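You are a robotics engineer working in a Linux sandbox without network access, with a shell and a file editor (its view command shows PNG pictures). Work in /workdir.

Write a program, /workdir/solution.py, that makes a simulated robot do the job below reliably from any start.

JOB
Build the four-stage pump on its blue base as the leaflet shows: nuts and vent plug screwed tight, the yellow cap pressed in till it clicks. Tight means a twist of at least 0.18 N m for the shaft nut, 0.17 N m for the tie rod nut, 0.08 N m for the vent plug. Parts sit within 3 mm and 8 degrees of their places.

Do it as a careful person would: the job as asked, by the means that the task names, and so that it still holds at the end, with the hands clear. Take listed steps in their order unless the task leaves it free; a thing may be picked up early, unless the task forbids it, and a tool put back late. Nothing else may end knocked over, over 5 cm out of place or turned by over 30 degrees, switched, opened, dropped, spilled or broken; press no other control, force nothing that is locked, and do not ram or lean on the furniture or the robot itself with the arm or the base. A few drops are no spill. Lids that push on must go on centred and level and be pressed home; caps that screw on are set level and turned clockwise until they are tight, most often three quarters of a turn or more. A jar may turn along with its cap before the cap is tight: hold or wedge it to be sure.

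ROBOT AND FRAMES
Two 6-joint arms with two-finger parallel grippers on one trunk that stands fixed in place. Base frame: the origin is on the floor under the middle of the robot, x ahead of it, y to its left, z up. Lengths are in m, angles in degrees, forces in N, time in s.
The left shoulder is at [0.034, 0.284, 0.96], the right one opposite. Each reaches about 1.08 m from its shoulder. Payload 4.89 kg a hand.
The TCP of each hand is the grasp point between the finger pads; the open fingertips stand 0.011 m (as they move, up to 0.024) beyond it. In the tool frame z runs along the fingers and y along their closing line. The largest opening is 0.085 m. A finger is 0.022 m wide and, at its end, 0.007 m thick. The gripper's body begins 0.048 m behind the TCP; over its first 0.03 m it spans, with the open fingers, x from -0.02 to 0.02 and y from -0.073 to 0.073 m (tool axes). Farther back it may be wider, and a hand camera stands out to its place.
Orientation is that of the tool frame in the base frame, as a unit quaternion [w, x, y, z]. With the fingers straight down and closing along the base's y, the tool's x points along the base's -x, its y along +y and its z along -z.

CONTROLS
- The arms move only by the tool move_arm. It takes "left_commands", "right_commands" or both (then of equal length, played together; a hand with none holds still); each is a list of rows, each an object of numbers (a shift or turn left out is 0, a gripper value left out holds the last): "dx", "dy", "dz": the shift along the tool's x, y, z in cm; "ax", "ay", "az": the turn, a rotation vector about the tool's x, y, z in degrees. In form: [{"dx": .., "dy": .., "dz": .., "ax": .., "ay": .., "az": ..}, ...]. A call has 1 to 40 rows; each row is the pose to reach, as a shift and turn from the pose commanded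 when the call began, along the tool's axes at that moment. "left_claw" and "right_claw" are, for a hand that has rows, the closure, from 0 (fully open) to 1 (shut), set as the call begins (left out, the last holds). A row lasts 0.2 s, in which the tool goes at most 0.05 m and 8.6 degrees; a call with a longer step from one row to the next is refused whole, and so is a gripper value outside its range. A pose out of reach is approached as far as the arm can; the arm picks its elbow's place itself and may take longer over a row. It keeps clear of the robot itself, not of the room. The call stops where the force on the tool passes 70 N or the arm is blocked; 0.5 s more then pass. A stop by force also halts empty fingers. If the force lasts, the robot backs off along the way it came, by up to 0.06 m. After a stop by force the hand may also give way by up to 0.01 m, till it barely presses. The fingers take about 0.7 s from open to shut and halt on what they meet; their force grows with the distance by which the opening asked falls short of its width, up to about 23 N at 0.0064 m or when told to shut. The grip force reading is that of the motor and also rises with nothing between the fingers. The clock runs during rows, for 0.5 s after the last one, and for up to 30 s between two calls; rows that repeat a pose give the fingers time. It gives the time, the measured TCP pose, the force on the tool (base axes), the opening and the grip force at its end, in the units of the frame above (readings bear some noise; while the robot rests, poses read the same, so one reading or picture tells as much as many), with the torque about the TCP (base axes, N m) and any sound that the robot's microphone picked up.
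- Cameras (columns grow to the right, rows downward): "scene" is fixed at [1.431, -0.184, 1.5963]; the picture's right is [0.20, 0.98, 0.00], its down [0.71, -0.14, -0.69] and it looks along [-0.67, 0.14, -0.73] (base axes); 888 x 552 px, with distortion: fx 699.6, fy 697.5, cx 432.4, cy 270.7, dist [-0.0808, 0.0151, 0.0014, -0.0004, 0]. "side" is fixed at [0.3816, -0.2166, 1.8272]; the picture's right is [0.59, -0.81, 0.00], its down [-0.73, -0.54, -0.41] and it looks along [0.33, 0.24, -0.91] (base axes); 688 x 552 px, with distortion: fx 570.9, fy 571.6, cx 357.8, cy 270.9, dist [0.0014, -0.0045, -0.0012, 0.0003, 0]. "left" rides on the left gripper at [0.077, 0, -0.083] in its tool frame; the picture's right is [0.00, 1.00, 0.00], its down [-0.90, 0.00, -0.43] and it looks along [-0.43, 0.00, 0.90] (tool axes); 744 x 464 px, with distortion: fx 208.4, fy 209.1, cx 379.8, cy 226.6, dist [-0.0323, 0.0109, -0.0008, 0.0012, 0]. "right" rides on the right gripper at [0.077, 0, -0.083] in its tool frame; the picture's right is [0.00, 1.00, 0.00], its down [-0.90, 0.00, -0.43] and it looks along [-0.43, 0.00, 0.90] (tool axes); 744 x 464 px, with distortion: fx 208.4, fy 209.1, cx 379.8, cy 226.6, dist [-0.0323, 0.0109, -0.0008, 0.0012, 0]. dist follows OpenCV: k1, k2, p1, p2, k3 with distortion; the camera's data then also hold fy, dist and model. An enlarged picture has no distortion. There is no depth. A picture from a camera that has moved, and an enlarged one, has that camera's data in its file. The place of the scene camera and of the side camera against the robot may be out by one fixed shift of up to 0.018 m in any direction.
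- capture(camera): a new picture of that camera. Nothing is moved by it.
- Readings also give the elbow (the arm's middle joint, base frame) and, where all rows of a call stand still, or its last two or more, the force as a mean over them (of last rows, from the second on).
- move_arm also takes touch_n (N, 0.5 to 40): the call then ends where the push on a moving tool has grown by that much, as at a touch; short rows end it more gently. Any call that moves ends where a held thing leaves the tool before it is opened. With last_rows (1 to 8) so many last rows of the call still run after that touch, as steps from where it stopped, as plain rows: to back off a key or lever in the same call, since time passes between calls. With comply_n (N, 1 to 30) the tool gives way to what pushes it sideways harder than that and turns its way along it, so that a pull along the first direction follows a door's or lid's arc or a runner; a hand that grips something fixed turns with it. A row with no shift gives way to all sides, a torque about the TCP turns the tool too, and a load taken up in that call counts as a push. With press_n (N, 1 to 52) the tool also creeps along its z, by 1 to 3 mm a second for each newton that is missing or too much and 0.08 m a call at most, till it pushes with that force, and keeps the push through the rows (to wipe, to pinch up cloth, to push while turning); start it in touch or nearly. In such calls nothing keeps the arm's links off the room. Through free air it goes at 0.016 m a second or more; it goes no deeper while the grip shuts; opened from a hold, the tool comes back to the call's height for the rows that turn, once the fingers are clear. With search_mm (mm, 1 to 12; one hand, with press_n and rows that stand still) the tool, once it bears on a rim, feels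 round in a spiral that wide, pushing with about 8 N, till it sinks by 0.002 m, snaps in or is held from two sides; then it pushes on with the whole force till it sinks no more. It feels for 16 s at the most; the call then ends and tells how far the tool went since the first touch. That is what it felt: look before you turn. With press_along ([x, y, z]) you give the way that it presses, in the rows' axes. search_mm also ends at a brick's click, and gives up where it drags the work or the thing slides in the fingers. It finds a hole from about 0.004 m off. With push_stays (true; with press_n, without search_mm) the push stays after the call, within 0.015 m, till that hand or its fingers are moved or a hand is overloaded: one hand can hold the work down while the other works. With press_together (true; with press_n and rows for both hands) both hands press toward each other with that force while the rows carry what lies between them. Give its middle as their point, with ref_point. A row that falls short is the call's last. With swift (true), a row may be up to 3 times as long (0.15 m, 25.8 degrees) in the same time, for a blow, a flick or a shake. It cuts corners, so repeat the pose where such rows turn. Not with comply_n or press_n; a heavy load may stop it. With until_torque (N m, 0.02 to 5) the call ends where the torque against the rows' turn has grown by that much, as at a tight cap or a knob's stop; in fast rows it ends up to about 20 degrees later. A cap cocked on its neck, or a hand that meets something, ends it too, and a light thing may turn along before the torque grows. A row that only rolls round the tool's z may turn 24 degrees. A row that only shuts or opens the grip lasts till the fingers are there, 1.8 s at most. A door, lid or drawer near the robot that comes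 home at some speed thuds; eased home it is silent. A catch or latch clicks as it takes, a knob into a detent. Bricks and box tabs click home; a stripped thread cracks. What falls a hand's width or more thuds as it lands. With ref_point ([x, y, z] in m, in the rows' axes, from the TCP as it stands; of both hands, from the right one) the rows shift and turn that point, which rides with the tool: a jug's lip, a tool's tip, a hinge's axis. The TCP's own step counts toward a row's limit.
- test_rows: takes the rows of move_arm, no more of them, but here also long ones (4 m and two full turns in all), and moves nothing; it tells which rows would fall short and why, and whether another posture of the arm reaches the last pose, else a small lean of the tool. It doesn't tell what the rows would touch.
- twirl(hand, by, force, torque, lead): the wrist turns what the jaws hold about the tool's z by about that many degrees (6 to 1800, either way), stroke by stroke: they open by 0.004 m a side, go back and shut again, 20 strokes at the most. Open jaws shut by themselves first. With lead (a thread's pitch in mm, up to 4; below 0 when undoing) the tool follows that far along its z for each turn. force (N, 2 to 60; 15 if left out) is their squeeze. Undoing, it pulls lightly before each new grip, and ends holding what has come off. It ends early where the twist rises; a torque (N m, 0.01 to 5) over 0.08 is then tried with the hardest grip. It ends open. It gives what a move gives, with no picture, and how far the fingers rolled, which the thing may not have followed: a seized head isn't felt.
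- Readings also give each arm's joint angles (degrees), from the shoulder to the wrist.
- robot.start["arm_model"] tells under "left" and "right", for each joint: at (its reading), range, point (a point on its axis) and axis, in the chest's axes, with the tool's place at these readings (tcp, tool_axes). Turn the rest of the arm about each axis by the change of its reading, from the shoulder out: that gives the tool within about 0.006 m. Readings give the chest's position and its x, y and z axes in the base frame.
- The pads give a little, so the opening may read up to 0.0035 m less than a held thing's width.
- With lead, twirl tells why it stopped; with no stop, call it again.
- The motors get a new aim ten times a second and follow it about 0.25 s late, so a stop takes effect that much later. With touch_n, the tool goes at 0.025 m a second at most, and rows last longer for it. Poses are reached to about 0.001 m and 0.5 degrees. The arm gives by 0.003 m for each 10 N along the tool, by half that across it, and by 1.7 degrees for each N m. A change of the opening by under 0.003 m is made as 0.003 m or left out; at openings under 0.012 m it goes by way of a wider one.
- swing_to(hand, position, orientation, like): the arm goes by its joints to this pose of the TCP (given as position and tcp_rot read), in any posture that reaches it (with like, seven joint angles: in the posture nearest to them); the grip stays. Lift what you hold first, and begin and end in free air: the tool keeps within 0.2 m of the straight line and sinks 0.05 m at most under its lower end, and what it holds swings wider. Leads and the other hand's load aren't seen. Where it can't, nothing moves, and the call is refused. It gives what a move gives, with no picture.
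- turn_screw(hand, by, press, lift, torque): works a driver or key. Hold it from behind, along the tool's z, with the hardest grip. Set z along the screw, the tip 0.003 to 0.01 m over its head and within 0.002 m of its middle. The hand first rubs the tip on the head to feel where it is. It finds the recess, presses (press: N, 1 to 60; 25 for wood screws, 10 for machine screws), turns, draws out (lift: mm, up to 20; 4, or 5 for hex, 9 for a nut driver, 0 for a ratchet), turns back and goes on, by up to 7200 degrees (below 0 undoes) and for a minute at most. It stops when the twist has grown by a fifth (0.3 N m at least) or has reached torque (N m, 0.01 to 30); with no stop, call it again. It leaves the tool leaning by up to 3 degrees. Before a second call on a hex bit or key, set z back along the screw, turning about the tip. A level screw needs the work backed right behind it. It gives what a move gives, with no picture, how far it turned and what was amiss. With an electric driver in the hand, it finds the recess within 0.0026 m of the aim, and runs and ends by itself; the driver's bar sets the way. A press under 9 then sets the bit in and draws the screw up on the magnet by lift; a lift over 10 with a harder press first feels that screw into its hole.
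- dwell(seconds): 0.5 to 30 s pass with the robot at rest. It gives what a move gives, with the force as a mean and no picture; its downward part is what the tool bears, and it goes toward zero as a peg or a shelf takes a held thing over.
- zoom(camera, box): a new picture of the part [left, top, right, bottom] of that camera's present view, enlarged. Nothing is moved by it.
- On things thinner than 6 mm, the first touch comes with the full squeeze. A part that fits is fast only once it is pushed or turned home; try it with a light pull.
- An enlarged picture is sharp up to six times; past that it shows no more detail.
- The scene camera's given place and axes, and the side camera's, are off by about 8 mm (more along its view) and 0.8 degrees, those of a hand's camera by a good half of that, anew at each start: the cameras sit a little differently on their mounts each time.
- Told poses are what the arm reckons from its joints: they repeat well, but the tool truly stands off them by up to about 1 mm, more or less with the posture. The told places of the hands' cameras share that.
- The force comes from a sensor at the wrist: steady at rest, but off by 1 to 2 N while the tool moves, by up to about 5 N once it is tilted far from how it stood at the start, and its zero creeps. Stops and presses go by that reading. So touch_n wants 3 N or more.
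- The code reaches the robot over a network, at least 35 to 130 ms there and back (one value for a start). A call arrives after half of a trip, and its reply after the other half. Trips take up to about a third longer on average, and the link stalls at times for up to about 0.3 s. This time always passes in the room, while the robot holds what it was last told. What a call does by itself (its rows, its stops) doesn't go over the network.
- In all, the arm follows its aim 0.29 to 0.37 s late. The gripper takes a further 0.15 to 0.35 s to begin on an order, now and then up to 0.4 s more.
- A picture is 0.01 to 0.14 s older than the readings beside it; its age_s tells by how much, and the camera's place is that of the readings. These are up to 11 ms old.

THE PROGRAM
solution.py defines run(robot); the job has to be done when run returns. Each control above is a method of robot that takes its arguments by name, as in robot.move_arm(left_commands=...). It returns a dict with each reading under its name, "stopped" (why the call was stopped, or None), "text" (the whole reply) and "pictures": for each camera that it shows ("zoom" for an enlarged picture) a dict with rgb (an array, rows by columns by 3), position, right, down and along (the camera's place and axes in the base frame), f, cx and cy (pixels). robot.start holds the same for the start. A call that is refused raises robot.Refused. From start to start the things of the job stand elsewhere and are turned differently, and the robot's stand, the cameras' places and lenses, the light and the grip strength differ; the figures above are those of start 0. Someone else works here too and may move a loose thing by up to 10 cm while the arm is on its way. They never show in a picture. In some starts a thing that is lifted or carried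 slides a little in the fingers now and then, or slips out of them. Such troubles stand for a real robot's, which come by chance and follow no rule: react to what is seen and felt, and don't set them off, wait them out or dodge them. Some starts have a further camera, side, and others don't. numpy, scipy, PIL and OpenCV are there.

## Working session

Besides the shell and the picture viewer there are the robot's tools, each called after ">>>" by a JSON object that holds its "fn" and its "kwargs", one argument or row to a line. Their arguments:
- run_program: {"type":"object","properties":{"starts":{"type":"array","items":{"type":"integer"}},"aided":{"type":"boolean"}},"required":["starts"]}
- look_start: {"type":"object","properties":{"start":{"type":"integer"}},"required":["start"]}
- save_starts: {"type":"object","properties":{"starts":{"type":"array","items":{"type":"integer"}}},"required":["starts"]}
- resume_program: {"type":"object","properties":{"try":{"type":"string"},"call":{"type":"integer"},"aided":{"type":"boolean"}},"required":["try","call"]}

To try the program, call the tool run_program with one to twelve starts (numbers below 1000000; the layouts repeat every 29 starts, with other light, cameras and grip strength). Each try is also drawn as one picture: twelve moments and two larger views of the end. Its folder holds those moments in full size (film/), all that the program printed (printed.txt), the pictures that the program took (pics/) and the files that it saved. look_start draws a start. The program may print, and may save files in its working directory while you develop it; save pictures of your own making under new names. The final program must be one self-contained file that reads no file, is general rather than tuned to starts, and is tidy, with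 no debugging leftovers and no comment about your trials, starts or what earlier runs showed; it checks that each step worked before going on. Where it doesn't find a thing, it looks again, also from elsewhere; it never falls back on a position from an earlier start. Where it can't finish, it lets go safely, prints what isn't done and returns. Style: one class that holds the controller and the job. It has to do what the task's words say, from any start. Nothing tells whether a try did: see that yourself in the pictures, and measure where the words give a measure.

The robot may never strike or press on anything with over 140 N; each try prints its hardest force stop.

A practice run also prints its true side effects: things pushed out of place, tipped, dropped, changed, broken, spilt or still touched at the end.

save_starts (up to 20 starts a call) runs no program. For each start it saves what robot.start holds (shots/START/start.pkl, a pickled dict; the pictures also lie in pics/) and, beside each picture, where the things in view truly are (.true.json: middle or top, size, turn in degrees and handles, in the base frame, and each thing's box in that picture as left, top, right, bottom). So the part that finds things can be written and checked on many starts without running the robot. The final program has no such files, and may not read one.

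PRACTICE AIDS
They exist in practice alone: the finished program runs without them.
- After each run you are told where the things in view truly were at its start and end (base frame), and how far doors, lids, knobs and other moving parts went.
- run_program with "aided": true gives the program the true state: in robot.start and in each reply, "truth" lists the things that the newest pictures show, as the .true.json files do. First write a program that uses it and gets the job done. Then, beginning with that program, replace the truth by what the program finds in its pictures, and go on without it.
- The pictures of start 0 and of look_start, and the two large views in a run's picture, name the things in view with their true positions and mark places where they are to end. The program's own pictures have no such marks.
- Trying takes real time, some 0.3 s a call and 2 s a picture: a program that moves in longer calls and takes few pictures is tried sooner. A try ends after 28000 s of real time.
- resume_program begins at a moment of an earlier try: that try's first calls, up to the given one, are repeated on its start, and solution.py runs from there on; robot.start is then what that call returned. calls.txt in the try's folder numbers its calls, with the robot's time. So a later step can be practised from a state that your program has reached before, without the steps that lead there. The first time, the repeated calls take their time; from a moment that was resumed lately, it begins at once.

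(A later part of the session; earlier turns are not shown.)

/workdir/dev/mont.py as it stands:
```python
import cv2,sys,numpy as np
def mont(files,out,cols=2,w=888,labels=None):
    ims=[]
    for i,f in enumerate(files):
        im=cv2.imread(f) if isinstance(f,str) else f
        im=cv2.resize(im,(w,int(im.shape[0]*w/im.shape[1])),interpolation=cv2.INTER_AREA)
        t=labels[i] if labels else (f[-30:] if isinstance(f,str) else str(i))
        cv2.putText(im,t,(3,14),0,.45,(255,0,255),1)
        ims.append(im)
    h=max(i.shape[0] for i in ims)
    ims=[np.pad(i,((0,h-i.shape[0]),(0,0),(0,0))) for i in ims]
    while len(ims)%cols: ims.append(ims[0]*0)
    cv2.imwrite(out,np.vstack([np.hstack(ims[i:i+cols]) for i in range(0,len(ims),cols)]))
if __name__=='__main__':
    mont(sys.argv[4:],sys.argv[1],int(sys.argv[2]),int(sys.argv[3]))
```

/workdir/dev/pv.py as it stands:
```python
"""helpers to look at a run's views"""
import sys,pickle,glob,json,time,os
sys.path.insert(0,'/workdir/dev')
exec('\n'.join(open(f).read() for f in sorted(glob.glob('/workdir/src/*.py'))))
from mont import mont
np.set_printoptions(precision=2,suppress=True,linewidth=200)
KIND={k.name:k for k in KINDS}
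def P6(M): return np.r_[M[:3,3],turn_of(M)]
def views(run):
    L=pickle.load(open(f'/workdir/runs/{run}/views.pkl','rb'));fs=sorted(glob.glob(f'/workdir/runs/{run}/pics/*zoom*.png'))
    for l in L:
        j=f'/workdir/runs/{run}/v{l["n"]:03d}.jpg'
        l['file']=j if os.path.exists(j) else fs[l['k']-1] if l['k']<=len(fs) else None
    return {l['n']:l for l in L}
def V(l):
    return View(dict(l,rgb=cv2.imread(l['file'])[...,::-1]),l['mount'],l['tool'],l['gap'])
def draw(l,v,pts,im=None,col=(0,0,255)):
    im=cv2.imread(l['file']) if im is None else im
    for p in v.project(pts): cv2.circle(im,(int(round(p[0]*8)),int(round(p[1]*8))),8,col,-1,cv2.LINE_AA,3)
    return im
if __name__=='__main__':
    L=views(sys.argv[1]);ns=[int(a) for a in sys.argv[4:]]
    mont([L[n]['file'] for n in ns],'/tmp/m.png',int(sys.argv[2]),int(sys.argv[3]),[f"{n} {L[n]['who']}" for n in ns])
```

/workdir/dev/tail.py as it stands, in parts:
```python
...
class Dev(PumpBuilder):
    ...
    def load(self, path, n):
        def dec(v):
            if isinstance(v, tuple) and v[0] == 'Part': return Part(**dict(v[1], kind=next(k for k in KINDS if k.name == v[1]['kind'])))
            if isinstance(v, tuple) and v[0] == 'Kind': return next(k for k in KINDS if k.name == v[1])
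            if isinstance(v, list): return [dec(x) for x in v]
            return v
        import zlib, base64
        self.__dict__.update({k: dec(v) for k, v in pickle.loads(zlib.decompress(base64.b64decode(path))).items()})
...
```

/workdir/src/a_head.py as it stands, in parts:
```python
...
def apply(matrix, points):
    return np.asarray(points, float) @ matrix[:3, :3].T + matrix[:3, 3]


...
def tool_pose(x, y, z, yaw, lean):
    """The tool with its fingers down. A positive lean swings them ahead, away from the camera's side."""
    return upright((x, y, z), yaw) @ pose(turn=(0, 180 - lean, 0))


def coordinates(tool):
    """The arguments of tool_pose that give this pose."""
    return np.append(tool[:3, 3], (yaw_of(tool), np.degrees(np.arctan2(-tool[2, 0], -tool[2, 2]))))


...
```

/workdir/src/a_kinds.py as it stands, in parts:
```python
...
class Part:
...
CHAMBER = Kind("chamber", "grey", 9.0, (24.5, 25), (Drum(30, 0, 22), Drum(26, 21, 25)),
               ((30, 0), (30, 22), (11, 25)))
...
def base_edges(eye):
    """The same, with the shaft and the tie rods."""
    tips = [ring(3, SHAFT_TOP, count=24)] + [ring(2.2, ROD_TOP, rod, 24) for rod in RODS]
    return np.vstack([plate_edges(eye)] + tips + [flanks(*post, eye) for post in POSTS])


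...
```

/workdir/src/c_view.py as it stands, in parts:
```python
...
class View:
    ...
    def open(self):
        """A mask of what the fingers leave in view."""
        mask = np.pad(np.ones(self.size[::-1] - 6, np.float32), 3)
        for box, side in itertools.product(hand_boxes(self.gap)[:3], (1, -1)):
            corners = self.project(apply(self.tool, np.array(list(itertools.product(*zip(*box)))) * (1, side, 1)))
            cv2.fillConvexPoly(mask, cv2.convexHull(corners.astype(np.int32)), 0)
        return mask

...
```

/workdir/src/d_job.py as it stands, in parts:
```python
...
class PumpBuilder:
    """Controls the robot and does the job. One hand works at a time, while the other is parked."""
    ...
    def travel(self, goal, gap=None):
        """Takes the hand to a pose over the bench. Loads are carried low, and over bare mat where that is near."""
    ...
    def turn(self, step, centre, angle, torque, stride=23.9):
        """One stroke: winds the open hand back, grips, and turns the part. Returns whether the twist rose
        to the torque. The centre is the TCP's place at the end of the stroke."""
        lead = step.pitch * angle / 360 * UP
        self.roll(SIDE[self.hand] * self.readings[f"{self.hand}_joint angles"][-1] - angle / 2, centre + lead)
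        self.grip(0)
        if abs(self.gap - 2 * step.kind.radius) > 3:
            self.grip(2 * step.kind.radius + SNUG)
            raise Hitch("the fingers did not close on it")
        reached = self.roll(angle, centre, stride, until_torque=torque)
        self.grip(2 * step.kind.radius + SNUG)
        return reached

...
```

```bash
cd /workdir && sed -n '/STEP 10 sleeve/,/STEP 11 chamber at call 227/p' runs/013_start11/log.txt | cut -c1-220; cd dev; python3 - <<'E'
from pv import *
L=views('013_start11')
ims=[]
for n in (215,219,235,237):
    l=L[n];v=V(l);b=l['base']
    e=base_edges(apply(np.linalg.inv(b),v.eye))
    ims.append(draw(l,v,apply(b,e[:,:3])))
    T=l['truth'];print(n,[(t['name'],t['centre']) for t in (T['things'] if isinstance(T,dict) else T) if t['centre'][2]>0.78][:4])
cv2.imwrite('/tmp/m.png',np.vstack([np.hstack(ims[:2]),np.hstack(ims[2:])]))
E
```

```text
STEP 10 sleeve at call 202 
PLAN left sleeve [954.84 283.86 740.35   0.     0.     0.  ] 0.99 take [954.84 283.86 765.99  -0.     0.  ] leave [885.56 149.96 884.99 -59.93   0.  ] 
  203 t379.1 send move_arm l 11 {} [955.   284.2  815.8   -0.34  -0.  ] F[0.4, -0.4, -0.2] T[0.04, 0.05, 0.0] gap 55.2 @315
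  204 t380.4 send move_arm l 1 {'left_claw': 0.64} [955.   284.1  815.8   -0.34  -0.  ] F[0.1, -0.6, 0.1] T[0.06, 0.01, -0.01] gap 31.2 @316
  205 pick zoom @316
  206 t381.5 send move_arm l 1 {} [955.   283.   785.7    0.23   0.  ] F[0.2, -0.6, 0.0] T[0.09, 0.05, -0.01] gap 31.2 @317
  207 t382.9 send move_arm l 1 {'touch_n': 8} [954.6  284.1  765.8    0.11   0.  ] F[0.2, -0.4, 0.2] T[0.05, 0.04, 0.0] gap 31.2 @318
  208 t384.4 send move_arm l 1 {'left_claw': 1.0} [954.6  284.2  765.7    0.11   0.23] F[0.2, -0.7, 0.0] T[0.09, 0.03, 0.02] gap 16.8 @319
  209 pick zoom @319
  210 t388.5 send move_arm l 16 {} [885.7  150.2  918.1  -60.     0.06] F[0.6, -0.5, -0.6] T[0.04, 0.1, 0.0] gap 16.8 @324
  211 check_held zoom @324
HELD [-0.05  0.2  25.5 ] [-0.06  0.02  0.   -0.   -0.   -0.  ] 1.0 
HELD [-0.05  0.2  25.5 ] [-0.06  0.02 -0.   -0.   -0.   -0.  ] 1.0 
HELD [-0.05  0.2  25.5 ] [ 0.05  0.02 -0.07 -0.   -0.4   0.  ] 1.0 
   truth ([0.885, 0.15, 0.898], 0, [0.892, 0.903]) [885.92 150.44 892.47] @324
  212 t389.4 send move_arm l 1 {} [885.8  150.2  913.5  -59.9    0.06] F[0.2, -0.3, -0.3] T[0.04, 0.04, 0.0] gap 16.8 @325
  213 t391.7 send move_arm l 8 {'touch_n': 5} [885.3  150.   884.7  -59.9    0.06] F[0.1, -0.1, 0.5] T[0.02, 0.02, 0.01] gap 16.8 @328
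  214 t392.9 send move_arm l 1 {'left_claw': 0.71} [885.4  150.   884.7  -59.9    0.06] F[0.4, -0.4, 0.2] T[0.02, 0.06, 0.0] gap 25.6 @331
FOOT -0.3 
  215 seated zoom @331
SEAT [-0.13  0.25  0.21] 0.96 
   cpu 0.8 @331
STEP 11 chamber at call 215 
PLAN right chamber [ 867.13 -279.94  740.      0.      0.      0.  ] 0.96 take [ 867.13 -279.94  768.11   50.      0.  ] leave [836.    12.   768.09   5.     0.  ] 
  216 t399.4 send move_arm l 27 {} [ 560.1   520.6  1020.5    -0.34    0.11] F[0.4, -0.6, 0.0] T[0.08, 0.06, 0.01] gap 25.6 @335
  217 t404.1 send move_arm r 20 {} [ 866.9 -279.5  817.6   49.9    0. ] F[0.1, -0.3, -0.4] T[0.04, 0.01, 0.03] gap 85.2 @337
  218 t405.3 send move_arm r 1 {'right_claw': 0.13} [ 866.8 -279.6  817.7   49.8   -0. ] F[-0.4, -0.5, -0.3] T[0.08, -0.05, 0.04] gap 74.4 @338
  219 pick zoom @338
  220 t406.2 send move_arm r 1 {} [ 866.5  -281.    801.9    49.8    -0.05] F[0.0, 0.3, -0.3] T[-0.04, 0.01, 0.02] gap 74.4 @339
  221 t408.2 send move_arm r 1 {'touch_n': 8} [ 866.6  -280.6   768.     50.31    0.  ] F[-0.5, 0.2, -0.9] T[-0.03, -0.06, 0.03] gap 74.4 @340
  222 t410.2 send move_arm r 1 {'right_claw': 1.0} [ 866.6  -280.5   768.2    50.31    0.  ] F[-0.3, 0.0, -1.1] T[0.01, 0.0, 0.03] gap 60.0 @342
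  223 pick zoom @342
  224 t414.8 send move_arm r 18 {} [836.1   12.8  817.3    5.16  -0.22] F[-0.1, -0.2, -1.3] T[0.02, -0.02, 0.01] gap 60.0 @347
  225 check_held zoom @348
HELD [-0.25  0.14 28.39] [-0.03  0.    0.   -0.    0.   -0.  ] 0.92 
HELD [-0.25  0.14 28.39] [ 0.01 -0.   -0.06 -0.    0.   -0.  ] 0.92 
HELD [-0.25  0.14 28.39] [ 0.04 -0.   -0.07 -0.   -0.04 -0.  ] 0.92 
   truth ([0.836, 0.013, 0.802], 0, [0.789, 0.814]) [836.34  13.03 789.07] @348
  226 t417.5 send move_arm r 2 {'touch_n': 5} [835.9   11.6  768.2    5.16  -0.22] F[0.6, 0.3, -0.4] T[-0.09, 0.05, 0.04] gap 60.0 @350
  227 t418.9 send move_arm r 1 {'right_claw': 0.13} [835.8   11.6  768.3    5.16   0.35] F[-0.1, 0.1, -0.5] T[-0.01, -0.02, 0.03] gap 74.0 @351
   cpu 0.8 @351
STEP 11 chamber at call 227 
215 [('stage impeller', [0.885, 0.15, 0.809]), ('stage sleeve', [0.885, 0.15, 0.864]), ('stage chamber', [0.885, 0.15, 0.79]), ('stage impeller', [0.885, 0.15, 0.787])]
219 [('stage impeller', [0.885, 0.15, 0.809]), ('stage sleeve', [0.885, 0.15, 0.864]), ('stage chamber', [0.885, 0.15, 0.79]), ('stage impeller', [0.885, 0.15, 0.787])]
235 [('stage impeller', [0.885, 0.15, 0.809]), ('stage sleeve', [0.885, 0.15, 0.864]), ('stage chamber', [0.885, 0.15, 0.79]), ('stage impeller', [0.885, 0.15, 0.787])]
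237 [('stage impeller', [0.891, 0.147, 0.809]), ('stage sleeve', [0.891, 0.147, 0.864]), ('stage chamber', [0.891, 0.147, 0.79]), ('stage impeller', [0.891, 0.147, 0.787])]
```

```bash
cd /workdir && ls runs/013_start11 runs/013_start11/film; sed -n '233,239p' runs/013_start11/calls.txt | cut -c1-600; cd dev; python3 - <<'E'
from pv import *
import gzip
def restore(run,n):
    st=pickle.loads(pickle.load(gzip.open(f'/workdir/runs/{run}/states.pkl.gz'))[n])
    def dec(v):
        if isinstance(v, tuple) and v[0] == 'Part': return Part(**dict(v[1], kind=KIND[v[1]['kind']]))
        if isinstance(v, list): return [dec(x) for x in v]
        return v
    b=PumpBuilder.__new__(PumpBuilder); b.__dict__.update({k:dec(v) for k,v in st.items()}); return b
b=restore('013_start11',227);L=views('013_start11')
b.hand='left';b.readings={'left_finger_gap':0.06};b.held=Part(CHAMBER,L[237]['held'][1]);b.aims['left']=L[235]['tool']
b.loose=[p for p in b.loose if p.kind is not CHAMBER]
b.move=lambda *g,**k:[print(coordinates(x)) for x in g]
b.travel(tool_pose(885.56,149.96,921,-50,0))
E
```

```text
runs/013_start11:
calls.txt
film
film.png
log.txt
pics
printed.txt
solution.py
states.pkl.gz
views.pkl

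runs/013_start11/film:
00_0s.png
01_17s.png
02_48s.png
03_78s.png
04_110s.png
05_138s.png
06_177s.png
07_209s.png
08_264s.png
09_312s.png
10_392s.png
11_456s.png
233 437.1 s move_arm
234 439.1 s move_arm
235 439.1 s zoom
236 443.3 s move_arm
237 443.3 s zoom
238 444.2 s move_arm
239 446.8 s move_arm
[836.    11.7  818.47   4.82  -0.13]
[840.    11.78 818.47  -2.04  -0.11]
[844.    11.85 818.47  -8.89  -0.1 ]
[848.    11.93 818.47 -15.74  -0.08]
[852.    12.   818.47 -22.59  -0.06]
[856.79  31.71 921.   -26.51  -0.06]
[861.59  51.42 945.   -30.42  -0.05]
[866.38  71.13 945.   -34.34  -0.04]
[871.18  90.83 945.   -38.25  -0.03]
[875.97 110.54 945.   -42.17  -0.02]
[880.77 130.25 945.   -46.08  -0.01]
[885.56 149.96 945.   -50.     0.  ]
[885.56 149.96 921.   -50.     0.  ]
```

View /tmp/m.png

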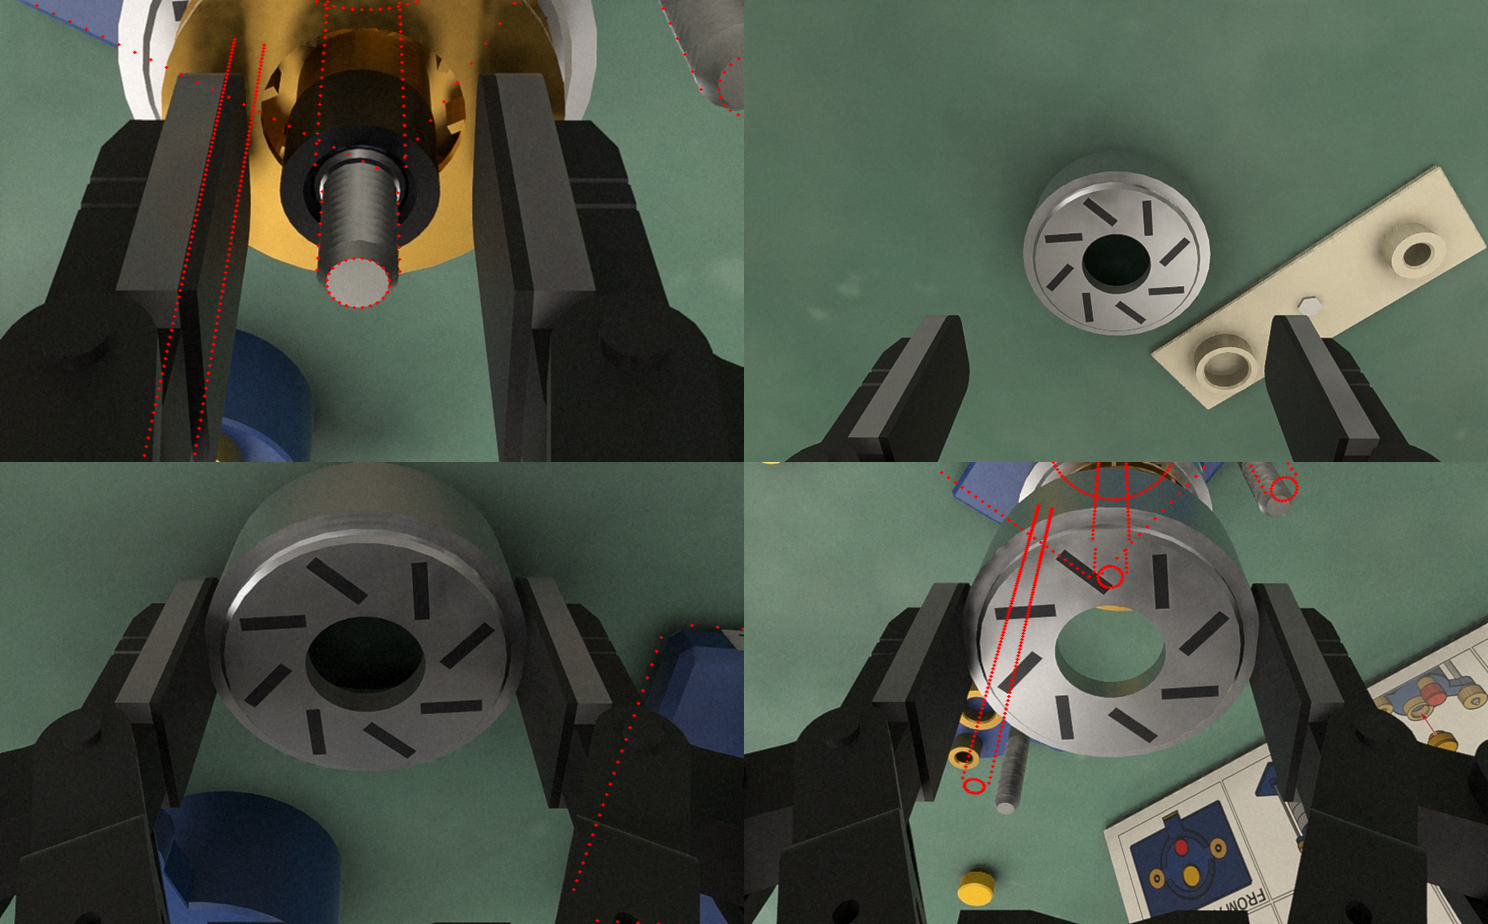

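```bash
cd /workdir && for s in 0 4 11; do echo == $s; grep -E -B3 '^HITCH' runs/013_start$s/log.txt | grep -v "^--" | cut -c1-230; done; echo; grep -E '^(SEAT|FOOT|STEP)' runs/013_start0/log.txt | cut -c1-40 | paste -sd' ' | sed 's/STEP/\nSTEP/g'; tail -22 runs/013_start4/log.txt | cut -c1-250
```

```text
== 0
  188 t397.0 send move_arm l 10 {} [ 969.6   355.4  1009.3     0.22   10.1 ] F[0.7, 0.0, 0.9] T[0.01, 0.1, -0.02] gap 61.6 @311
  189 t398.7 send move_arm l 1 {'left_claw': 0.8} [ 969.7   355.3  1009.4     0.22    9.98] F[0.8, 0.1, 1.0] T[0.0, 0.13, -0.03] gap 17.6 @312
  190 overlook zoom @313
HITCH 9 impeller call 190 it is no longer where it was 
  196 t408.6 send move_arm l 1 {'left_claw': 1.0} [1017.5   422.1   763.9     0.12    9.98] F[0.3, -0.4, 0.9] T[0.06, 0.06, -0.02] gap 46.1 @319
  197 pick zoom @320
  198 t411.3 send move_arm l 29 {} [962.8  309.   812.1  -10.94  10.25] F[0.9, 0.2, 0.8] T[-0.05, 0.15, -0.03] gap 5.2 stopped in row 8 (left hand): the held thing left the tool; the commanded pose is now the measured one @322
HITCH 9 impeller call 198 it slipped out of the fingers 
== 4
== 11
  67 t156.7 send move_arm l 1 {'left_claw': 1.0} [792.7  390.9  763.3    0.34  -0.11] F[0.9, -1.0, 2.4] T[0.11, 0.06, -0.01] gap 46.8 @119
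  68 pick zoom @119
  69 t159.7 send move_arm l 19 {} [896.6  285.7  856.9  -23.65   0.  ] F[0.3, -0.2, -0.4] T[0.03, 0.04, 0.02] gap 0.0 stopped in row 11 (left hand): the held thing left the tool; the commanded pose is now the measured one @122
HITCH 0 impeller call 69 it slipped out of the fingers 
  246 t453.7 send move_arm l 1 {} [886.1  149.8  881.2  -49.9    0.19] F[2.7, 0.2, -0.1] T[0.01, 0.0, 0.01] gap 60.0 @406
  247 t454.8 send move_arm l 3 {'touch_n': 5} [886.4  149.7  881.1  -49.9    0.25] F[0.0, -0.2, 0.7] T[0.06, -0.03, 0.01] gap 60.0 stopped in row 3 (left hand): the force on the tool changed by as much as was asked; the commanded 
  248 t455.7 send move_arm l 1 {} [886.2  149.6  881.1  -49.9   -0.21] F[0.3, -0.1, 0.0] T[0.03, 0.03, 0.02] gap 60.0 @415
HITCH 11 chamber call 248 it does not go on 


STEP 0 impeller at call 61  FOOT -0.2  SEAT [-0.14  0.05  0.88] 0.84  
STEP 1 sleeve at call 75  FOOT -0.2  SEAT [ 0.66  0.41 -0.05] 0.9  
STEP 2 chamber at call 88  FOOT -0.3  SEAT [-0.12  0.26  0.52] 0.9  
STEP 3 impeller at call 101  FOOT -0.0  SEAT [-0.23  0.29  0.51] 0.84  
STEP 4 sleeve at call 115  FOOT -0.8  SEAT [ 0.54  0.18 -0.38] 0.94  
STEP 5 chamber at call 128  FOOT -0.5  SEAT [-0.47 -0.1   0.  ] 0.84  
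STEP 6 impeller at call 142  FOOT -0.6  SEAT [0.09 0.29 0.39] 0.83  
STEP 7 sleeve at call 156  FOOT -0.9  SEAT [-0.05  0.21 -0.08] 0.92  
STEP 8 chamber at call 169  FOOT -0.9  SEAT [ 0.47 -0.26  0.  ] 0.84  
STEP 9 impeller at call 183  
STEP 9 impeller at call 190  
STEP 9 impeller at call 201  FOOT -0.5  SEAT [-0.18  0.41  0.26] 0.86  
STEP 10 sleeve at call 214  
STEP 10 sleeve at call 225  FOOT -0.2  SEAT [-0.05 -0.07  0.04] 0.9  
STEP 11 chamber at call 239  FOOT -0.6  SEAT [ 0.3   0.13 -0.35] 0.83  
STEP 12 shaft nut at call 253  FOOT 6.7  SEAT [0.06 0.27 0.04] 0.92  
STEP 13 discharge head at call 304  FOOT -0.7  SEAT [0.36 0.04 0.05] 0.77  
STEP 14 tie rod nut at call 317  FOOT 6.4  SEAT [ 0.3   0.33 -0.43] 0.93  
STEP 15 tie rod nut at call 359  
STEP 15 tie rod nut at call 370  FOOT 6.2  SEAT [ 0.31  0.15 -0.2 ] 0.96  
STEP 16 vent plug at call 444  FOOT 4.0  SEAT [ 0.73  0.65 -1.42] 1.0  
STEP 17 cap at call 485  FOOT -0.1  SEAT [ 0.06  0.14 -0.04] 0.97 
  482 pick zoom @1641
  483 t1054.3 send move_arm l 12 {} [849.   100.2  943.1    0.11   0.  ] F[-0.3, -0.6, 0.9] T[0.08, -0.04, -0.01] gap 23.5 @1644
  484 check_held zoom @1645
HELD [-0.35  0.1  30.86] [ 0.01 -0.03 -0.    0.    0.   -0.  ] 1.0 
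HELD [-0.35  0.1  30.86] [ 0.81 -0.   -1.27  0.    0.   -0.  ] 1.0 
HELD [-0.35  0.1  30.86] [ 0.96  0.   -1.4   0.   -0.3  -0.  ] 1.0 
   truth None [849.68 100.28 912.26] @1645
  485 t1055.6 send move_arm l 1 {} [849.2 100.  937.9   0.    0. ] F[-0.1, -1.0, 0.6] T[0.13, -0.02, -0.01] gap 23.5 @1646
  486 t1057.0 send move_arm l 3 {'touch_n': 5} [848.2  100.4  929.1    0.     0.11] F[0.3, -0.2, 2.7] T[0.06, 0.0, -0.01] gap 23.5 @1650
  487 t1058.2 send move_arm l 1 {'left_claw': 0.62} [848.1  100.5  928.     0.     0.11] F[-0.2, -0.6, 1.2] T[0.08, -0.03, 0.0] gap 32.7 @1654
FOOT -0.2 
  488 t1059.3 send move_arm l 1 {} [847.8  100.6  947.6    0.     0.11] F[-0.4, -0.7, 0.4] T[0.1, -0.06, -0.02] gap 32.7 @1654
  489 t1060.9 send move_arm l 1 {'left_claw': 1.0} [847.9 100.5 947.6   0.    0. ] F[-0.1, -0.4, 0.5] T[0.06, -0.03, -0.02] gap 0.0 @1655
  490 t1062.6 send move_arm l 4 {} [848.9 100.9 945.9   0.    0. ] F[-0.5, -0.2, 0.5] T[0.03, -0.08, -0.01] gap 0.0 @1657
  491 t1064.2 send move_arm l 4 {'touch_n': 4} [849.  100.7 937.4   0.    0. ] F[-0.3, -0.1, 1.5] T[0.0, -0.04, -0.01] gap 0.0 stopped in row 4 (left hand): the force on the tool changed by as much as was asked; the commanded pose now lies on the row
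  492 t1066.2 send move_arm l 6 {'press_n': 25} [849.4  101.   936.    -0.     0.46] F[-3.1, 0.9, 24.9] T[0.08, 0.11, 0.0] gap 0.0 heard: snap @1672
  493 t1067.4 send move_arm l 1 {} [849.1  100.7  954.2    0.     0.11] F[-0.2, -0.5, 0.7] T[0.06, -0.02, -0.02] gap 0.0 @1676
  494 t1069.0 send move_arm l 1 {'left_claw': 0.41} [849.1  100.7  954.2    0.46   0.  ] F[-0.2, -0.6, 0.6] T[0.08, -0.02, -0.02] gap 49.7 @1677
  495 seated zoom @1677
SEAT [ 0.23  0.46 -1.08] 0.97 
   cpu 1.2 @1677
  496 t1075.3 send move_arm l 26 {} [ 559.8   519.7  1018.     -0.12    0.23] F[-0.1, -0.7, 0.4] T[0.1, -0.02, 0.0] gap 49.7 @1680
```

```bash
cd /workdir && grep -E "until_torque|STEP 1[2-7]" runs/013_start0/log.txt | sed 's/send move_arm//; s/the commanded pose.*//; s/(.* hand): the torque grew by the amount asked//; s/until_torque//' | cut -c1-170; for s in 0 4; do grep -A2 "^HELD" runs/013_start$s/log.txt | grep -B1 truth | grep HELD | cut -c1-90; done
```

```text
STEP 12 shaft nut at call 253 
  269 t547.6  r 14 {'': 0.12} [ 835.5   -50.1   899.3  -148.42   -0.11] F[1.4, 0.5, -0.2] T[-0.02, 0.06, 0.06] gap 25.6 @457
  273 t558.4  r 14 {'': 0.12} [ 835.6   -50.3   899.3  -148.79   -0.14] F[2.0, 3.2, -0.3] T[-0.05, -0.01, 0.04] gap 26.0 @485
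  277 t568.2  r 14 {'': 0.12} [ 835.3   -50.2   899.9  -148.42   -0.11] F[0.1, 0.4, -0.4] T[-0.07, 0.0, 0.03] gap 26.0 @504
  281 t579.0  r 14 {'': 0.12} [ 835.9   -50.    899.2  -148.57   -0.17] F[1.7, 2.6, -0.4] T[-0.01, -0.02, 0.04] gap 26.0 @529
  285 t588.7  r 14 {'': 0.12} [ 835.3   -50.2   899.4  -148.79   -0.28] F[1.1, 3.4, -0.3] T[0.0, -0.11, 0.04] gap 26.0 @552
  289 t598.5  r 14 {'': 0.12} [ 835.7   -50.1   899.5  -148.68   -0.06] F[0.5, 0.9, -0.4] T[-0.01, 0.08, 0.04] gap 26.0 @575
  293 t607.1  r 14 {'': 0.12} [835.6  -50.2  900.     7.34  -0.11] F[1.1, 0.8, 0.1] T[0.0, 0.08, -0.13] gap 25.2 stopped in row 8 ; 
  297 t613.3  r 28 {'': 0.2} [835.4  -50.2  900.7  178.74   0.  ] F[0.5, 0.5, 0.2] T[-0.02, -0.01, -0.07] gap 25.6 stopped in row 2 ; 
  301 t618.5  r 31 {'': 0.31} [835.5  -50.3  900.7  114.4    0.09] F[0.9, -0.6, -0.8] T[0.0, 0.01, -0.02] gap 25.6 stopped in row 5 ; 
STEP 13 discharge head at call 304 
STEP 14 tie rod nut at call 317 
  332 t666.9  r 14 {'': 0.12} [ 835.5   -3.   923.3 -145.2   -0. ] F[0.6, 0.2, -1.2] T[-0.07, 0.02, 0.04] gap 21.6 @689
  336 t677.1  r 14 {'': 0.12} [ 835.7    -2.9   923.   -145.7    -0.03] F[2.0, 3.1, -0.1] T[-0.05, 0.01, 0.04] gap 21.6 @717
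  340 t686.8  r 14 {'': 0.12} [ 835.4    -3.2   923.5  -145.7    -0.11] F[1.4, 3.7, -0.3] T[0.02, -0.06, 0.04] gap 21.6 @743
  344 t696.6  r 14 {'': 0.12} [ 835.6    -3.1   923.3  -145.31    0.12] F[-2.1, 3.1, 0.0] T[0.01, 0.0, 0.05] gap 21.6 @770
  348 t706.6  r 14 {'': 0.12} [ 835.6    -3.    922.8  -145.81   -0.07] F[1.9, 4.3, -0.2] T[0.01, 0.06, 0.02] gap 21.6 @799
  352 t716.5  r 14 {'': 0.12} [ 835.6    -3.4   923.2  -145.2     0.01] F[-2.1, 3.7, -1.0] T[-0.12, -0.02, 0.04] gap 21.6 @827
  356 t725.9  r 14 {'': 0.12} [835.6   -3.5  923.3  -47.65  -0.26] F[0.2, 0.4, -0.2] T[-0.08, 0.04, -0.04] gap 21.6 stopped in row 11 ; 
STEP 15 tie rod nut at call 359 
STEP 15 tie rod nut at call 370 
  384 t765.5  r 14 {'': 0.12} [ 835.2   -97.5   922.8  -151.76   -0.08] F[0.6, 0.0, -0.5] T[-0.02, 0.05, 0.05] gap 21.1 @914
  388 t776.0  r 14 {'': 0.12} [ 835.7   -97.2   923.8  -151.51   -0.28] F[1.0, 3.8, 1.2] T[-0.18, -0.14, 0.04] gap 21.1 @944
  392 t786.7  r 14 {'': 0.12} [ 836.    -97.    923.3  -151.87   -0.39] F[1.6, 3.3, -0.2] T[-0.11, 0.05, 0.03] gap 21.1 @976
  396 t796.3  r 14 {'': 0.12} [ 835.2   -97.2   923.2  -151.76   -0.22] F[0.4, 0.7, -0.4] T[-0.09, 0.03, 0.05] gap 21.1 @1006
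  400 t807.3  r 14 {'': 0.12} [ 835.3   -97.4   923.   -151.62   -0.11] F[-0.2, 0.3, -0.2] T[-0.04, 0.0, 0.0] gap 21.1 @1044
  404 t818.4  r 14 {'': 0.12} [ 835.7   -97.2   923.4  -151.76   -0.39] F[1.2, 2.8, -0.3] T[0.03, -0.01, 0.06] gap 21.1 @1076
  408 t826.9  r 14 {'': 0.12} [835.2  -97.5  923.9   84.16   0.17] F[0.8, 0.0, -0.5] T[-0.04, 0.04, -0.05] gap 21.1 stopped in row 6 ; 
  416 t839.1  r 28 {'': 0.19} [835.7  -97.8  924.3  125.74   0.1 ] F[0.4, 0.5, -0.3] T[-0.11, 0.02, -0.1] gap 21.1 stopped in row 6 ; 
  420 t853.1  r 31 {'': 0.3} [ 835.2  -97.4  922.9 -106.1    0. ] F[0.0, 0.5, -0.7] T[-0.09, -0.05, 0.12] gap 22.0 @1192
  427 t865.1  r 28 {'': 0.19} [ 835.9    -3.3   924.5  -176.68    0.34] F[0.4, 0.6, -0.7] T[-0.03, -0.02, -0.07] gap 21.6 stopped in row 2 ; 
  431 t879.7  r 31 {'': 0.3} [ 835.5    -3.3   923.3  -100.14   -0.13] F[0.2, 1.4, -0.4] T[-0.11, 0.02, 0.1] gap 22.0 @1273
  438 t891.2  r 28 {'': 0.19} [835.6  -97.4  924.2  177.14   0.11] F[0.6, 1.0, -0.8] T[-0.13, 0.04, -0.06] gap 21.6 stopped in row 2 ; 
  442 t905.9  r 31 {'': 0.3} [ 835.3   -97.8   923.1  -106.42   -0.14] F[-0.6, 0.9, 0.3] T[-0.15, 0.03, 0.14] gap 22.0 @1355
STEP 16 vent plug at call 444 
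  462 t938.8  r 14 {'': 0.12} [ 816.6   -50.1   932.   -148.06    0.  ] F[-0.7, 0.6, -0.3] T[-0.11, -0.1, 0.05] gap 20.0 @1408
  466 t949.3  r 14 {'': 0.12} [ 816.5   -50.2   932.7  -148.57    0.  ] F[-1.1, -0.1, 2.9] T[0.01, 0.24, 0.03] gap 20.0 @1441
  470 t960.1  r 14 {'': 0.12} [ 817.2   -49.7   931.7  -147.59   -0.06] F[1.2, -0.4, -0.4] T[-0.04, 0.07, 0.03] gap 19.6 @1475
  474 t968.0  r 14 {'': 0.12} [816.6  -49.6  933.3   94.46  -0.01] F[0.1, 3.0, -0.5] T[-0.15, -0.01, -0.03] gap 19.6 stopped in row 6 ; 
  478 t973.4  r 28 {'': 0.1} [816.6  -50.1  933.3  167.48   0.  ] F[-0.3, 0.8, 0.3] T[-0.09, -0.07, -0.12] gap 20.0 stopped in row 3 ; 
  482 t978.1  r 31 {'': 0.21} [816.6  -50.1  933.3  124.87   0.05] F[0.6, 0.7, -0.8] T[-0.1, 0.06, -0.13] gap 19.6 stopped in row 3 ; 
STEP 17 cap at call 485 
HELD [-0.18  0.13 22.86] [-0.27 -0.09  0.51  0.   -1.76  0.  ] 0.92 
HELD [ 0.03  0.06 24.83] [ 0.27  0.01 -0.29  0.   -0.39 -0.  ] 0.95 
HELD [ 0.69  0.06 27.95] [ 0.01  0.02 -0.06 -0.   -0.07  0.  ] 0.99 
HELD [ 1.66 -0.33 23.54] [ 0.22  0.   -0.68 -0.   -1.82 -0.  ] 0.89 
HELD [ 1.23 -0.24 26.75] [ 0.45 -0.06 -0.54 -0.   -0.12  0.  ] 1.0 
HELD [-0.75  0.01 28.44] [-0.13  0.02  0.11 -0.   -0.07 -0.  ] 0.99 
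HELD [ 1.36 -0.3  22.8 ] [ 0.38  0.01 -0.38  0.   -1.36  0.  ] 0.96 
HELD [ 1.52 -0.17 26.66] [ 0.07 -0.19  2.82 -0.   -0.02 -0.  ] 1.0 
HELD [ 0.38 -0.02 28.06] [-0.05  0.02  0.08  0.   -0.12 -0.  ] 0.97 
HELD [ 1.14 -0.37 23.78] [ 0.2   0.03 -0.35 -0.   -1.64  0.  ] 0.9 
HELD [ 9.1  -0.28 26.52] [ 0.05 -0.04 -0.03 -0.    0.01  0.  ] 1.0 
HELD [-0.05  0.09 25.7 ] [ 0.1  -0.01 -0.04 -0.   -0.51 -0.  ] 0.95 
HELD [ 3.83 -0.41 29.51] [ 0.3   0.01 -0.46 -0.    0.13  0.  ] 0.98 
HELD [ 0.27 -0.   29.14] [-0.03  0.06  0.09  0.   -0.17  0.  ] 0.96 
HELD [ 0.15 -0.17 29.27] [ 0.06  0.07  0.19 -0.   -0.15  0.  ] 0.8 
HELD [ 0.05  0.05 27.63] [ 0.72  0.01 -0.82 -0.   -0.44  0.  ] 0.97 
HELD [ 4.67  0.06 28.37] [ 0.79  0.01 -0.62 -0.   -0.66  0.  ] 0.97 
HELD [-0.36  0.06 27.44] [ 0.68  0.03 -0.79 -0.   -0.41  0.  ] 0.97 
HELD [-0.15 -0.12 33.6 ] [ 1.58  0.14 -1.71 -0.   -1.38  0.  ] 0.97 
HELD [ 0.14 -0.01 31.1 ] [ 0.75  0.06 -1.12  0.   -0.29  0.  ] 1.0 
HELD [-0.22  0.06 22.47] [-0.24 -0.04  0.35  0.   -1.44  0.  ] 0.92 
HELD [-0.28  0.03 25.97] [-0.03  0.04  0.1   0.   -0.19 -0.  ] 0.98 
HELD [-0.51 -0.03 27.76] [ 0.19 -0.   -0.39  0.    0.07 -0.  ] 1.0 
HELD [-0.48  0.   22.24] [-0.07  0.    0.16  0.   -1.77  0.  ] 0.92 
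HELD [-0.56  0.1  25.54] [-0.02 -0.02  0.1  -0.   -0.23 -0.  ] 0.97 
HELD [-0.12 -0.   28.27] [ 0.04 -0.01 -0.2   0.    0.2   0.  ] 0.99 
HELD [-0.71 -0.02 22.72] [-0.11  0.03  0.26  0.   -1.52 -0.  ] 0.94 
HELD [ 0.43  0.02 25.51] [ 0.01 -0.01 -0.04  0.    0.09  0.  ] 1.0 
HELD [ 5.56  0.22 29.04] [-0.08 -0.    0.03 -0.    0.01  0.  ] 0.98 
HELD [-0.54  0.03 22.71] [-0.26 -0.01  0.34 -0.   -1.53 -0.  ] 0.91 
HELD [ 0.56  0.1  25.69] [ 0.02 -0.06  0.01  0.   -0.14  0.  ] 1.0 
HELD [ 5.51  0.29 29.29] [ 0.09 -0.02 -0.22 -0.    0.02  0.  ] 0.96 
HELD [ 0.13  0.03 29.96] [-0.07  0.07 -0.01  0.    0.15 -0.  ] 0.98 
HELD [-0.72 -0.24 28.94] [ 0.02 -0.   -0.05  0.   -0.03  0.  ] 0.81 
HELD [-0.01  0.04 27.03] [ 0.78  0.07 -1.02  0.   -0.31  0.  ] 0.98 
HELD [ 0.    0.11 27.5 ] [ 0.72 -0.01 -0.89  0.   -0.34  0.  ] 0.99 
HELD [12.08  0.25 33.9 ] [ 2.64  0.03 -1.21  0.   -2.2   0.  ] 0.98 
HELD [-0.24  0.08 33.1 ] [ 1.76  0.01 -2.33 -0.   -1.02 -0.  ] 0.98 
HELD [ 0.94  0.3  31.36] [ 1.12 -0.06 -1.33  0.   -0.58  0.  ] 1.0 
HELD [-0.35  0.1  30.86] [ 0.96  0.   -1.4   0.   -0.3  -0.  ] 1.0 
```

```bash
cd /workdir && cat dev/x2.py; grep -v '^  [0-9]' runs/012_start4/log.txt | cut -c1-200 | head -40;  grep -v '^  [0-9]' runs/011_start4/log.txt | cut -c1-200 | head -30; sed -n '/  370 t/,/  404 t/p' runs/013_start4/log.txt | sed 's/send move_arm//; s/the commanded pose.*//; s/(.* hand): the torque grew by the amount asked//; s/until_torque//' | cut -c1-150
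```

```text
class Job(Dev):
    def roll(self,by,per,sink=0,**k):
        n=int(np.ceil(abs(by)/per)); o=self.call('move_arm',left_commands=[dict(az=by*(i+1)/n,dz=sink/10*(i+1)/n) for i in range(n)],**k)
        self.aims['left']=self.measured(); return o
    def build(self):
        self.use('left')
        for xy,z in (((835.4,147.5),158),((835.2,53.3),156)):
            t=upright((*xy,self.bench+z))@grasp(ROD_NUT,130,0)
            self.travel(shifted(t,25*UP),30); self.move(t,touch_n=5)
            self.call('move_arm',left_commands=[{}],left_claw=1); q=.18; self.tr(xy,0,None)
            for i in range(9):
                if yaw_of(self.aim)<-60:
                    self.call('move_arm',left_commands=[{}],left_claw=1-30/85); self.roll(-210,24); self.call('move_arm',left_commands=[{}],left_claw=1);self.tr(xy,0,None)
                o=self.roll(96,12,until_torque=q); self.tr(xy,q,o)
                if o['stopped']: q+=.04
                elif xy[1]<100 and i>2: break
            self.call('move_arm',left_commands=[{}],left_claw=1-30/85)
            self.move(shifted(self.aim,30*UP))
    def tr(self,xy,q,r):
        o=self.robot.capture(camera='scene'); print(round(q,2),r and bool(r['stopped']),'t',self.readings['t'],'hand',round(yaw_of(self.aim)),self.readings['left_gripper_force'],self.readings['left_wrist_torque'][2],[(t['name'][:4],t['centre'][2],t['yaw'],t['tilt']) for t in o['truth'] if 'rod' in t['name'] or 'head' in t['name']])
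TR [('tie rod nut', [0.835, 0.147, 0.904], -42.0, {'foot_top_z': [0.897, 0.911]})] 
TR [('tie rod nut', [0.835, 0.147, 0.904], -129.0, {'foot_top_z': [0.897, 0.911]})] 
TR [('tie rod nut', [0.835, 0.147, 0.904], -129.0, {'foot_top_z': [0.897, 0.911]})] 
TR [('tie rod nut', [0.835, 0.147, 0.904], -164.0, {'foot_top_z': [0.897, 0.911]})] 
TR [('tie rod nut', [0.835, 0.147, 0.904], 160.0, {'foot_top_z': [0.897, 0.911]})] 
TR [('tie rod nut', [0.835, 0.147, 0.904], 137.0, {'foot_top_z': [0.897, 0.911]})] 
TR [('tie rod nut', [0.835, 0.147, 0.904], 101.0, {'foot_top_z': [0.897, 0.911]})] 
TR [('tie rod nut', [0.835, 0.147, 0.904], 87.0, {'foot_top_z': [0.897, 0.911]})] 
  370 t790.6  l 1 {'touch_n': 8} [835.    53.4  923.2    0.46   0.12] F[0.1, -1.1, 0.5] T[0.16, 0.03, -0.02] gap 30.5 @1087
  371 t793.2  l 7 {} [835.    53.3  923.3  148.53   0.14] F[-0.1, -0.9, 0.2] T[0.13, 0.01, -0.02] gap 30.5 @1088
  372 t794.6  l 1 {'left_claw': 1.0} [835.1   53.6  922.7  148.42   0.14] F[0.4, -0.6, 0.2] T[0.19, -0.01, -0.01] gap 21.6 @1092
  373 t797.9  l 28 {'': 0.19} [835.4   53.6  922.5   66.33   0.1 ] F[0.2, -0.8, 0.3] T[0.11, 0.02, -0.15] gap 21.3 stopped in row 8 ; 
  374 t799.3  l 1 {'left_claw': 0.65} [835.4   53.5  922.5   66.74   0.1 ] F[-0.1, -1.0, 0.4] T[0.15, 0.0, -0.02] gap 30.5 @1115
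  375 t800.6  l 2 {} [835.4   53.6  922.6  103.9    0.07] F[0.5, -1.2, 0.3] T[0.17, 0.06, -0.02] gap 30.5 @1115
  376 t802.0  l 1 {'left_claw': 1.0} [835.4   53.6  922.5  103.9    0.07] F[0.5, -1.1, 0.3] T[0.16, 0.06, -0.03] gap 21.6 @1119
  377 t812.2  l 31 {'': 0.3} [ 835.3    53.4   922.   -135.95    0.04] F[0.2, -1.1, 0.6] T[0.14, 0.06, 0.07] gap 21.9 @1172
  378 t813.7  l 1 {'left_claw': 0.65} [ 835.3    53.4   922.1  -135.95    0.04] F[0.2, -1.1, 0.5] T[0.15, 0.03, -0.02] gap 30.0 @1177
  379 t815.8  l 6 {} [835.3   53.4  922.2  -16.44   0.23] F[0.3, -0.7, 0.6] T[0.11, 0.05, -0.03] gap 30.0 @1178
  380 t818.2  l 8 {} [834.4  147.6  942.9    0.     0.11] F[0.4, -1.3, 0.7] T[0.19, 0.05, -0.02] gap 30.0 @1179
  381 t819.9  l 1 {'touch_n': 8} [835.2  147.7  923.3    0.11   0.11] F[0.1, -1.1, 0.5] T[0.16, 0.02, -0.02] gap 30.0 @1180
  382 t822.1  l 7 {} [835.1  147.6  923.   154.93  -0.02] F[0.1, -1.3, 0.3] T[0.18, 0.02, -0.01] gap 30.0 @1181
  383 t823.5  l 1 {'left_claw': 1.0} [835.2  147.6  923.2  154.93  -0.02] F[0.1, -1.1, 0.4] T[0.06, 0.05, 0.02] gap 21.6 @1185
  384 t834.4  l 28 {'': 0.19} [ 835.3   147.7   922.7  -174.84    0.11] F[-0.3, -1.1, 0.5] T[0.13, -0.04, 0.16] gap 21.6 @1241
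  385 t835.8  l 1 {'left_claw': 0.65} [ 835.3   147.7   922.8  -174.84    0.11] F[-0.3, -0.9, 0.6] T[0.13, -0.05, -0.01] gap 30.0 @1246
  386 t839.4  l 14 {} [835.2  147.5  923.7  154.82   0.05] F[-0.2, -1.0, 0.3] T[0.14, -0.02, -0.02] gap 30.0 @1248
  387 t840.9  l 1 {'left_claw': 1.0} [835.2  147.4  923.8  154.93   0.05] F[-0.6, -1.8, 1.1] T[0.19, -0.02, -0.04] gap 21.6 @1252
  388 t842.4  l 28 {'': 0.19} [835.2  147.4  923.4  129.84  -0.06] F[-0.2, -1.2, 0.0] T[0.17, -0.01, -0.06] gap 21.6 stopped in row 3 ; 
  389 t843.6  l 1 {'left_claw': 0.65} [835.2  147.4  923.4  130.2   -0.06] F[-0.2, -1.3, 0.1] T[0.17, -0.01, -0.02] gap 30.8 @1263
  390 t844.7  l 1 {} [835.2  147.4  923.4  109.95  -0.12] F[-0.1, -1.5, 0.5] T[0.21, 0.01, -0.03] gap 30.8 @1264
  391 t846.3  l 1 {'left_claw': 1.0} [835.2  147.4  923.5  109.95  -0.12] F[0.3, -1.0, 0.2] T[0.08, 0.04, -0.06] gap 21.6 @1269
  392 t857.0  l 31 {'': 0.3} [ 835.4   147.9   922.1  -129.95   -0.11] F[-0.7, -1.1, 0.8] T[0.15, -0.07, 0.04] gap 21.6 @1322
  393 t858.5  l 1 {'left_claw': 0.65} [ 835.4   147.9   922.2  -129.95   -0.11] F[-0.5, -1.2, 0.6] T[0.16, -0.06, -0.01] gap 30.0 @1327
  394 t860.5  l 6 {} [835.4  147.9  922.2   -9.87   0.32] F[-0.5, -0.9, 0.7] T[0.12, -0.05, -0.02] gap 30.0 @1328
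  395 t863.0  l 8 {} [834.3   53.7  942.6   -0.11  -0.11] F[-0.1, -0.7, 1.0] T[0.09, -0.01, -0.02] gap 30.0 @1330
  396 t864.6  l 1 {'touch_n': 8} [835.4   53.6  922.7   -0.11  -0.11] F[-0.4, -1.3, 0.6] T[0.19, -0.05, -0.01] gap 30.0 @1330
  397 t866.8  l 7 {} [835.4   53.6  922.6  148.68   0.08] F[0.1, -1.2, 0.8] T[0.17, 0.02, -0.01] gap 30.0 @1332
  398 t868.2  l 1 {'left_claw': 1.0} [835.5   53.7  922.7  148.68   0.08] F[0.9, -0.8, 0.6] T[0.13, 0.06, -0.02] gap 21.6 @1336
  399 t869.3  l 28 {'': 0.19} [835.4   53.8  922.6  145.81   0.08] F[-0.2, -0.6, 0.3] T[0.09, -0.09, -0.05] gap 21.6 stopped in row 2 ; 
  400 t870.6  l 1 {'left_claw': 0.65} [835.4   53.7  922.7  146.9    0.08] F[-0.1, -1.1, 0.6] T[0.15, -0.02, -0.02] gap 30.5 @1346
  401 t871.8  l 2 {} [835.5   53.7  922.8  103.65   0.02] F[-0.2, -1.3, 0.7] T[0.17, -0.02, -0.01] gap 30.5 @1346
  402 t873.2  l 1 {'left_claw': 1.0} [835.5   53.7  922.8  103.65   0.02] F[0.0, -1.0, 0.8] T[0.12, -0.07, 0.0] gap 21.9 @1351
  403 t883.1  l 31 {'': 0.3} [ 835.6    53.8   922.4  -135.95    0.06] F[-0.1, -0.9, 0.3] T[0.13, -0.01, 0.07] gap 21.9 @1400
  404 t884.5  l 1 {'left_claw': 0.65} [ 835.6    53.8   922.4  -136.06    0.06] F[-0.4, -1.0, 0.5] T[0.14, -0.04, -0.02] gap 30.0 @1405
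```

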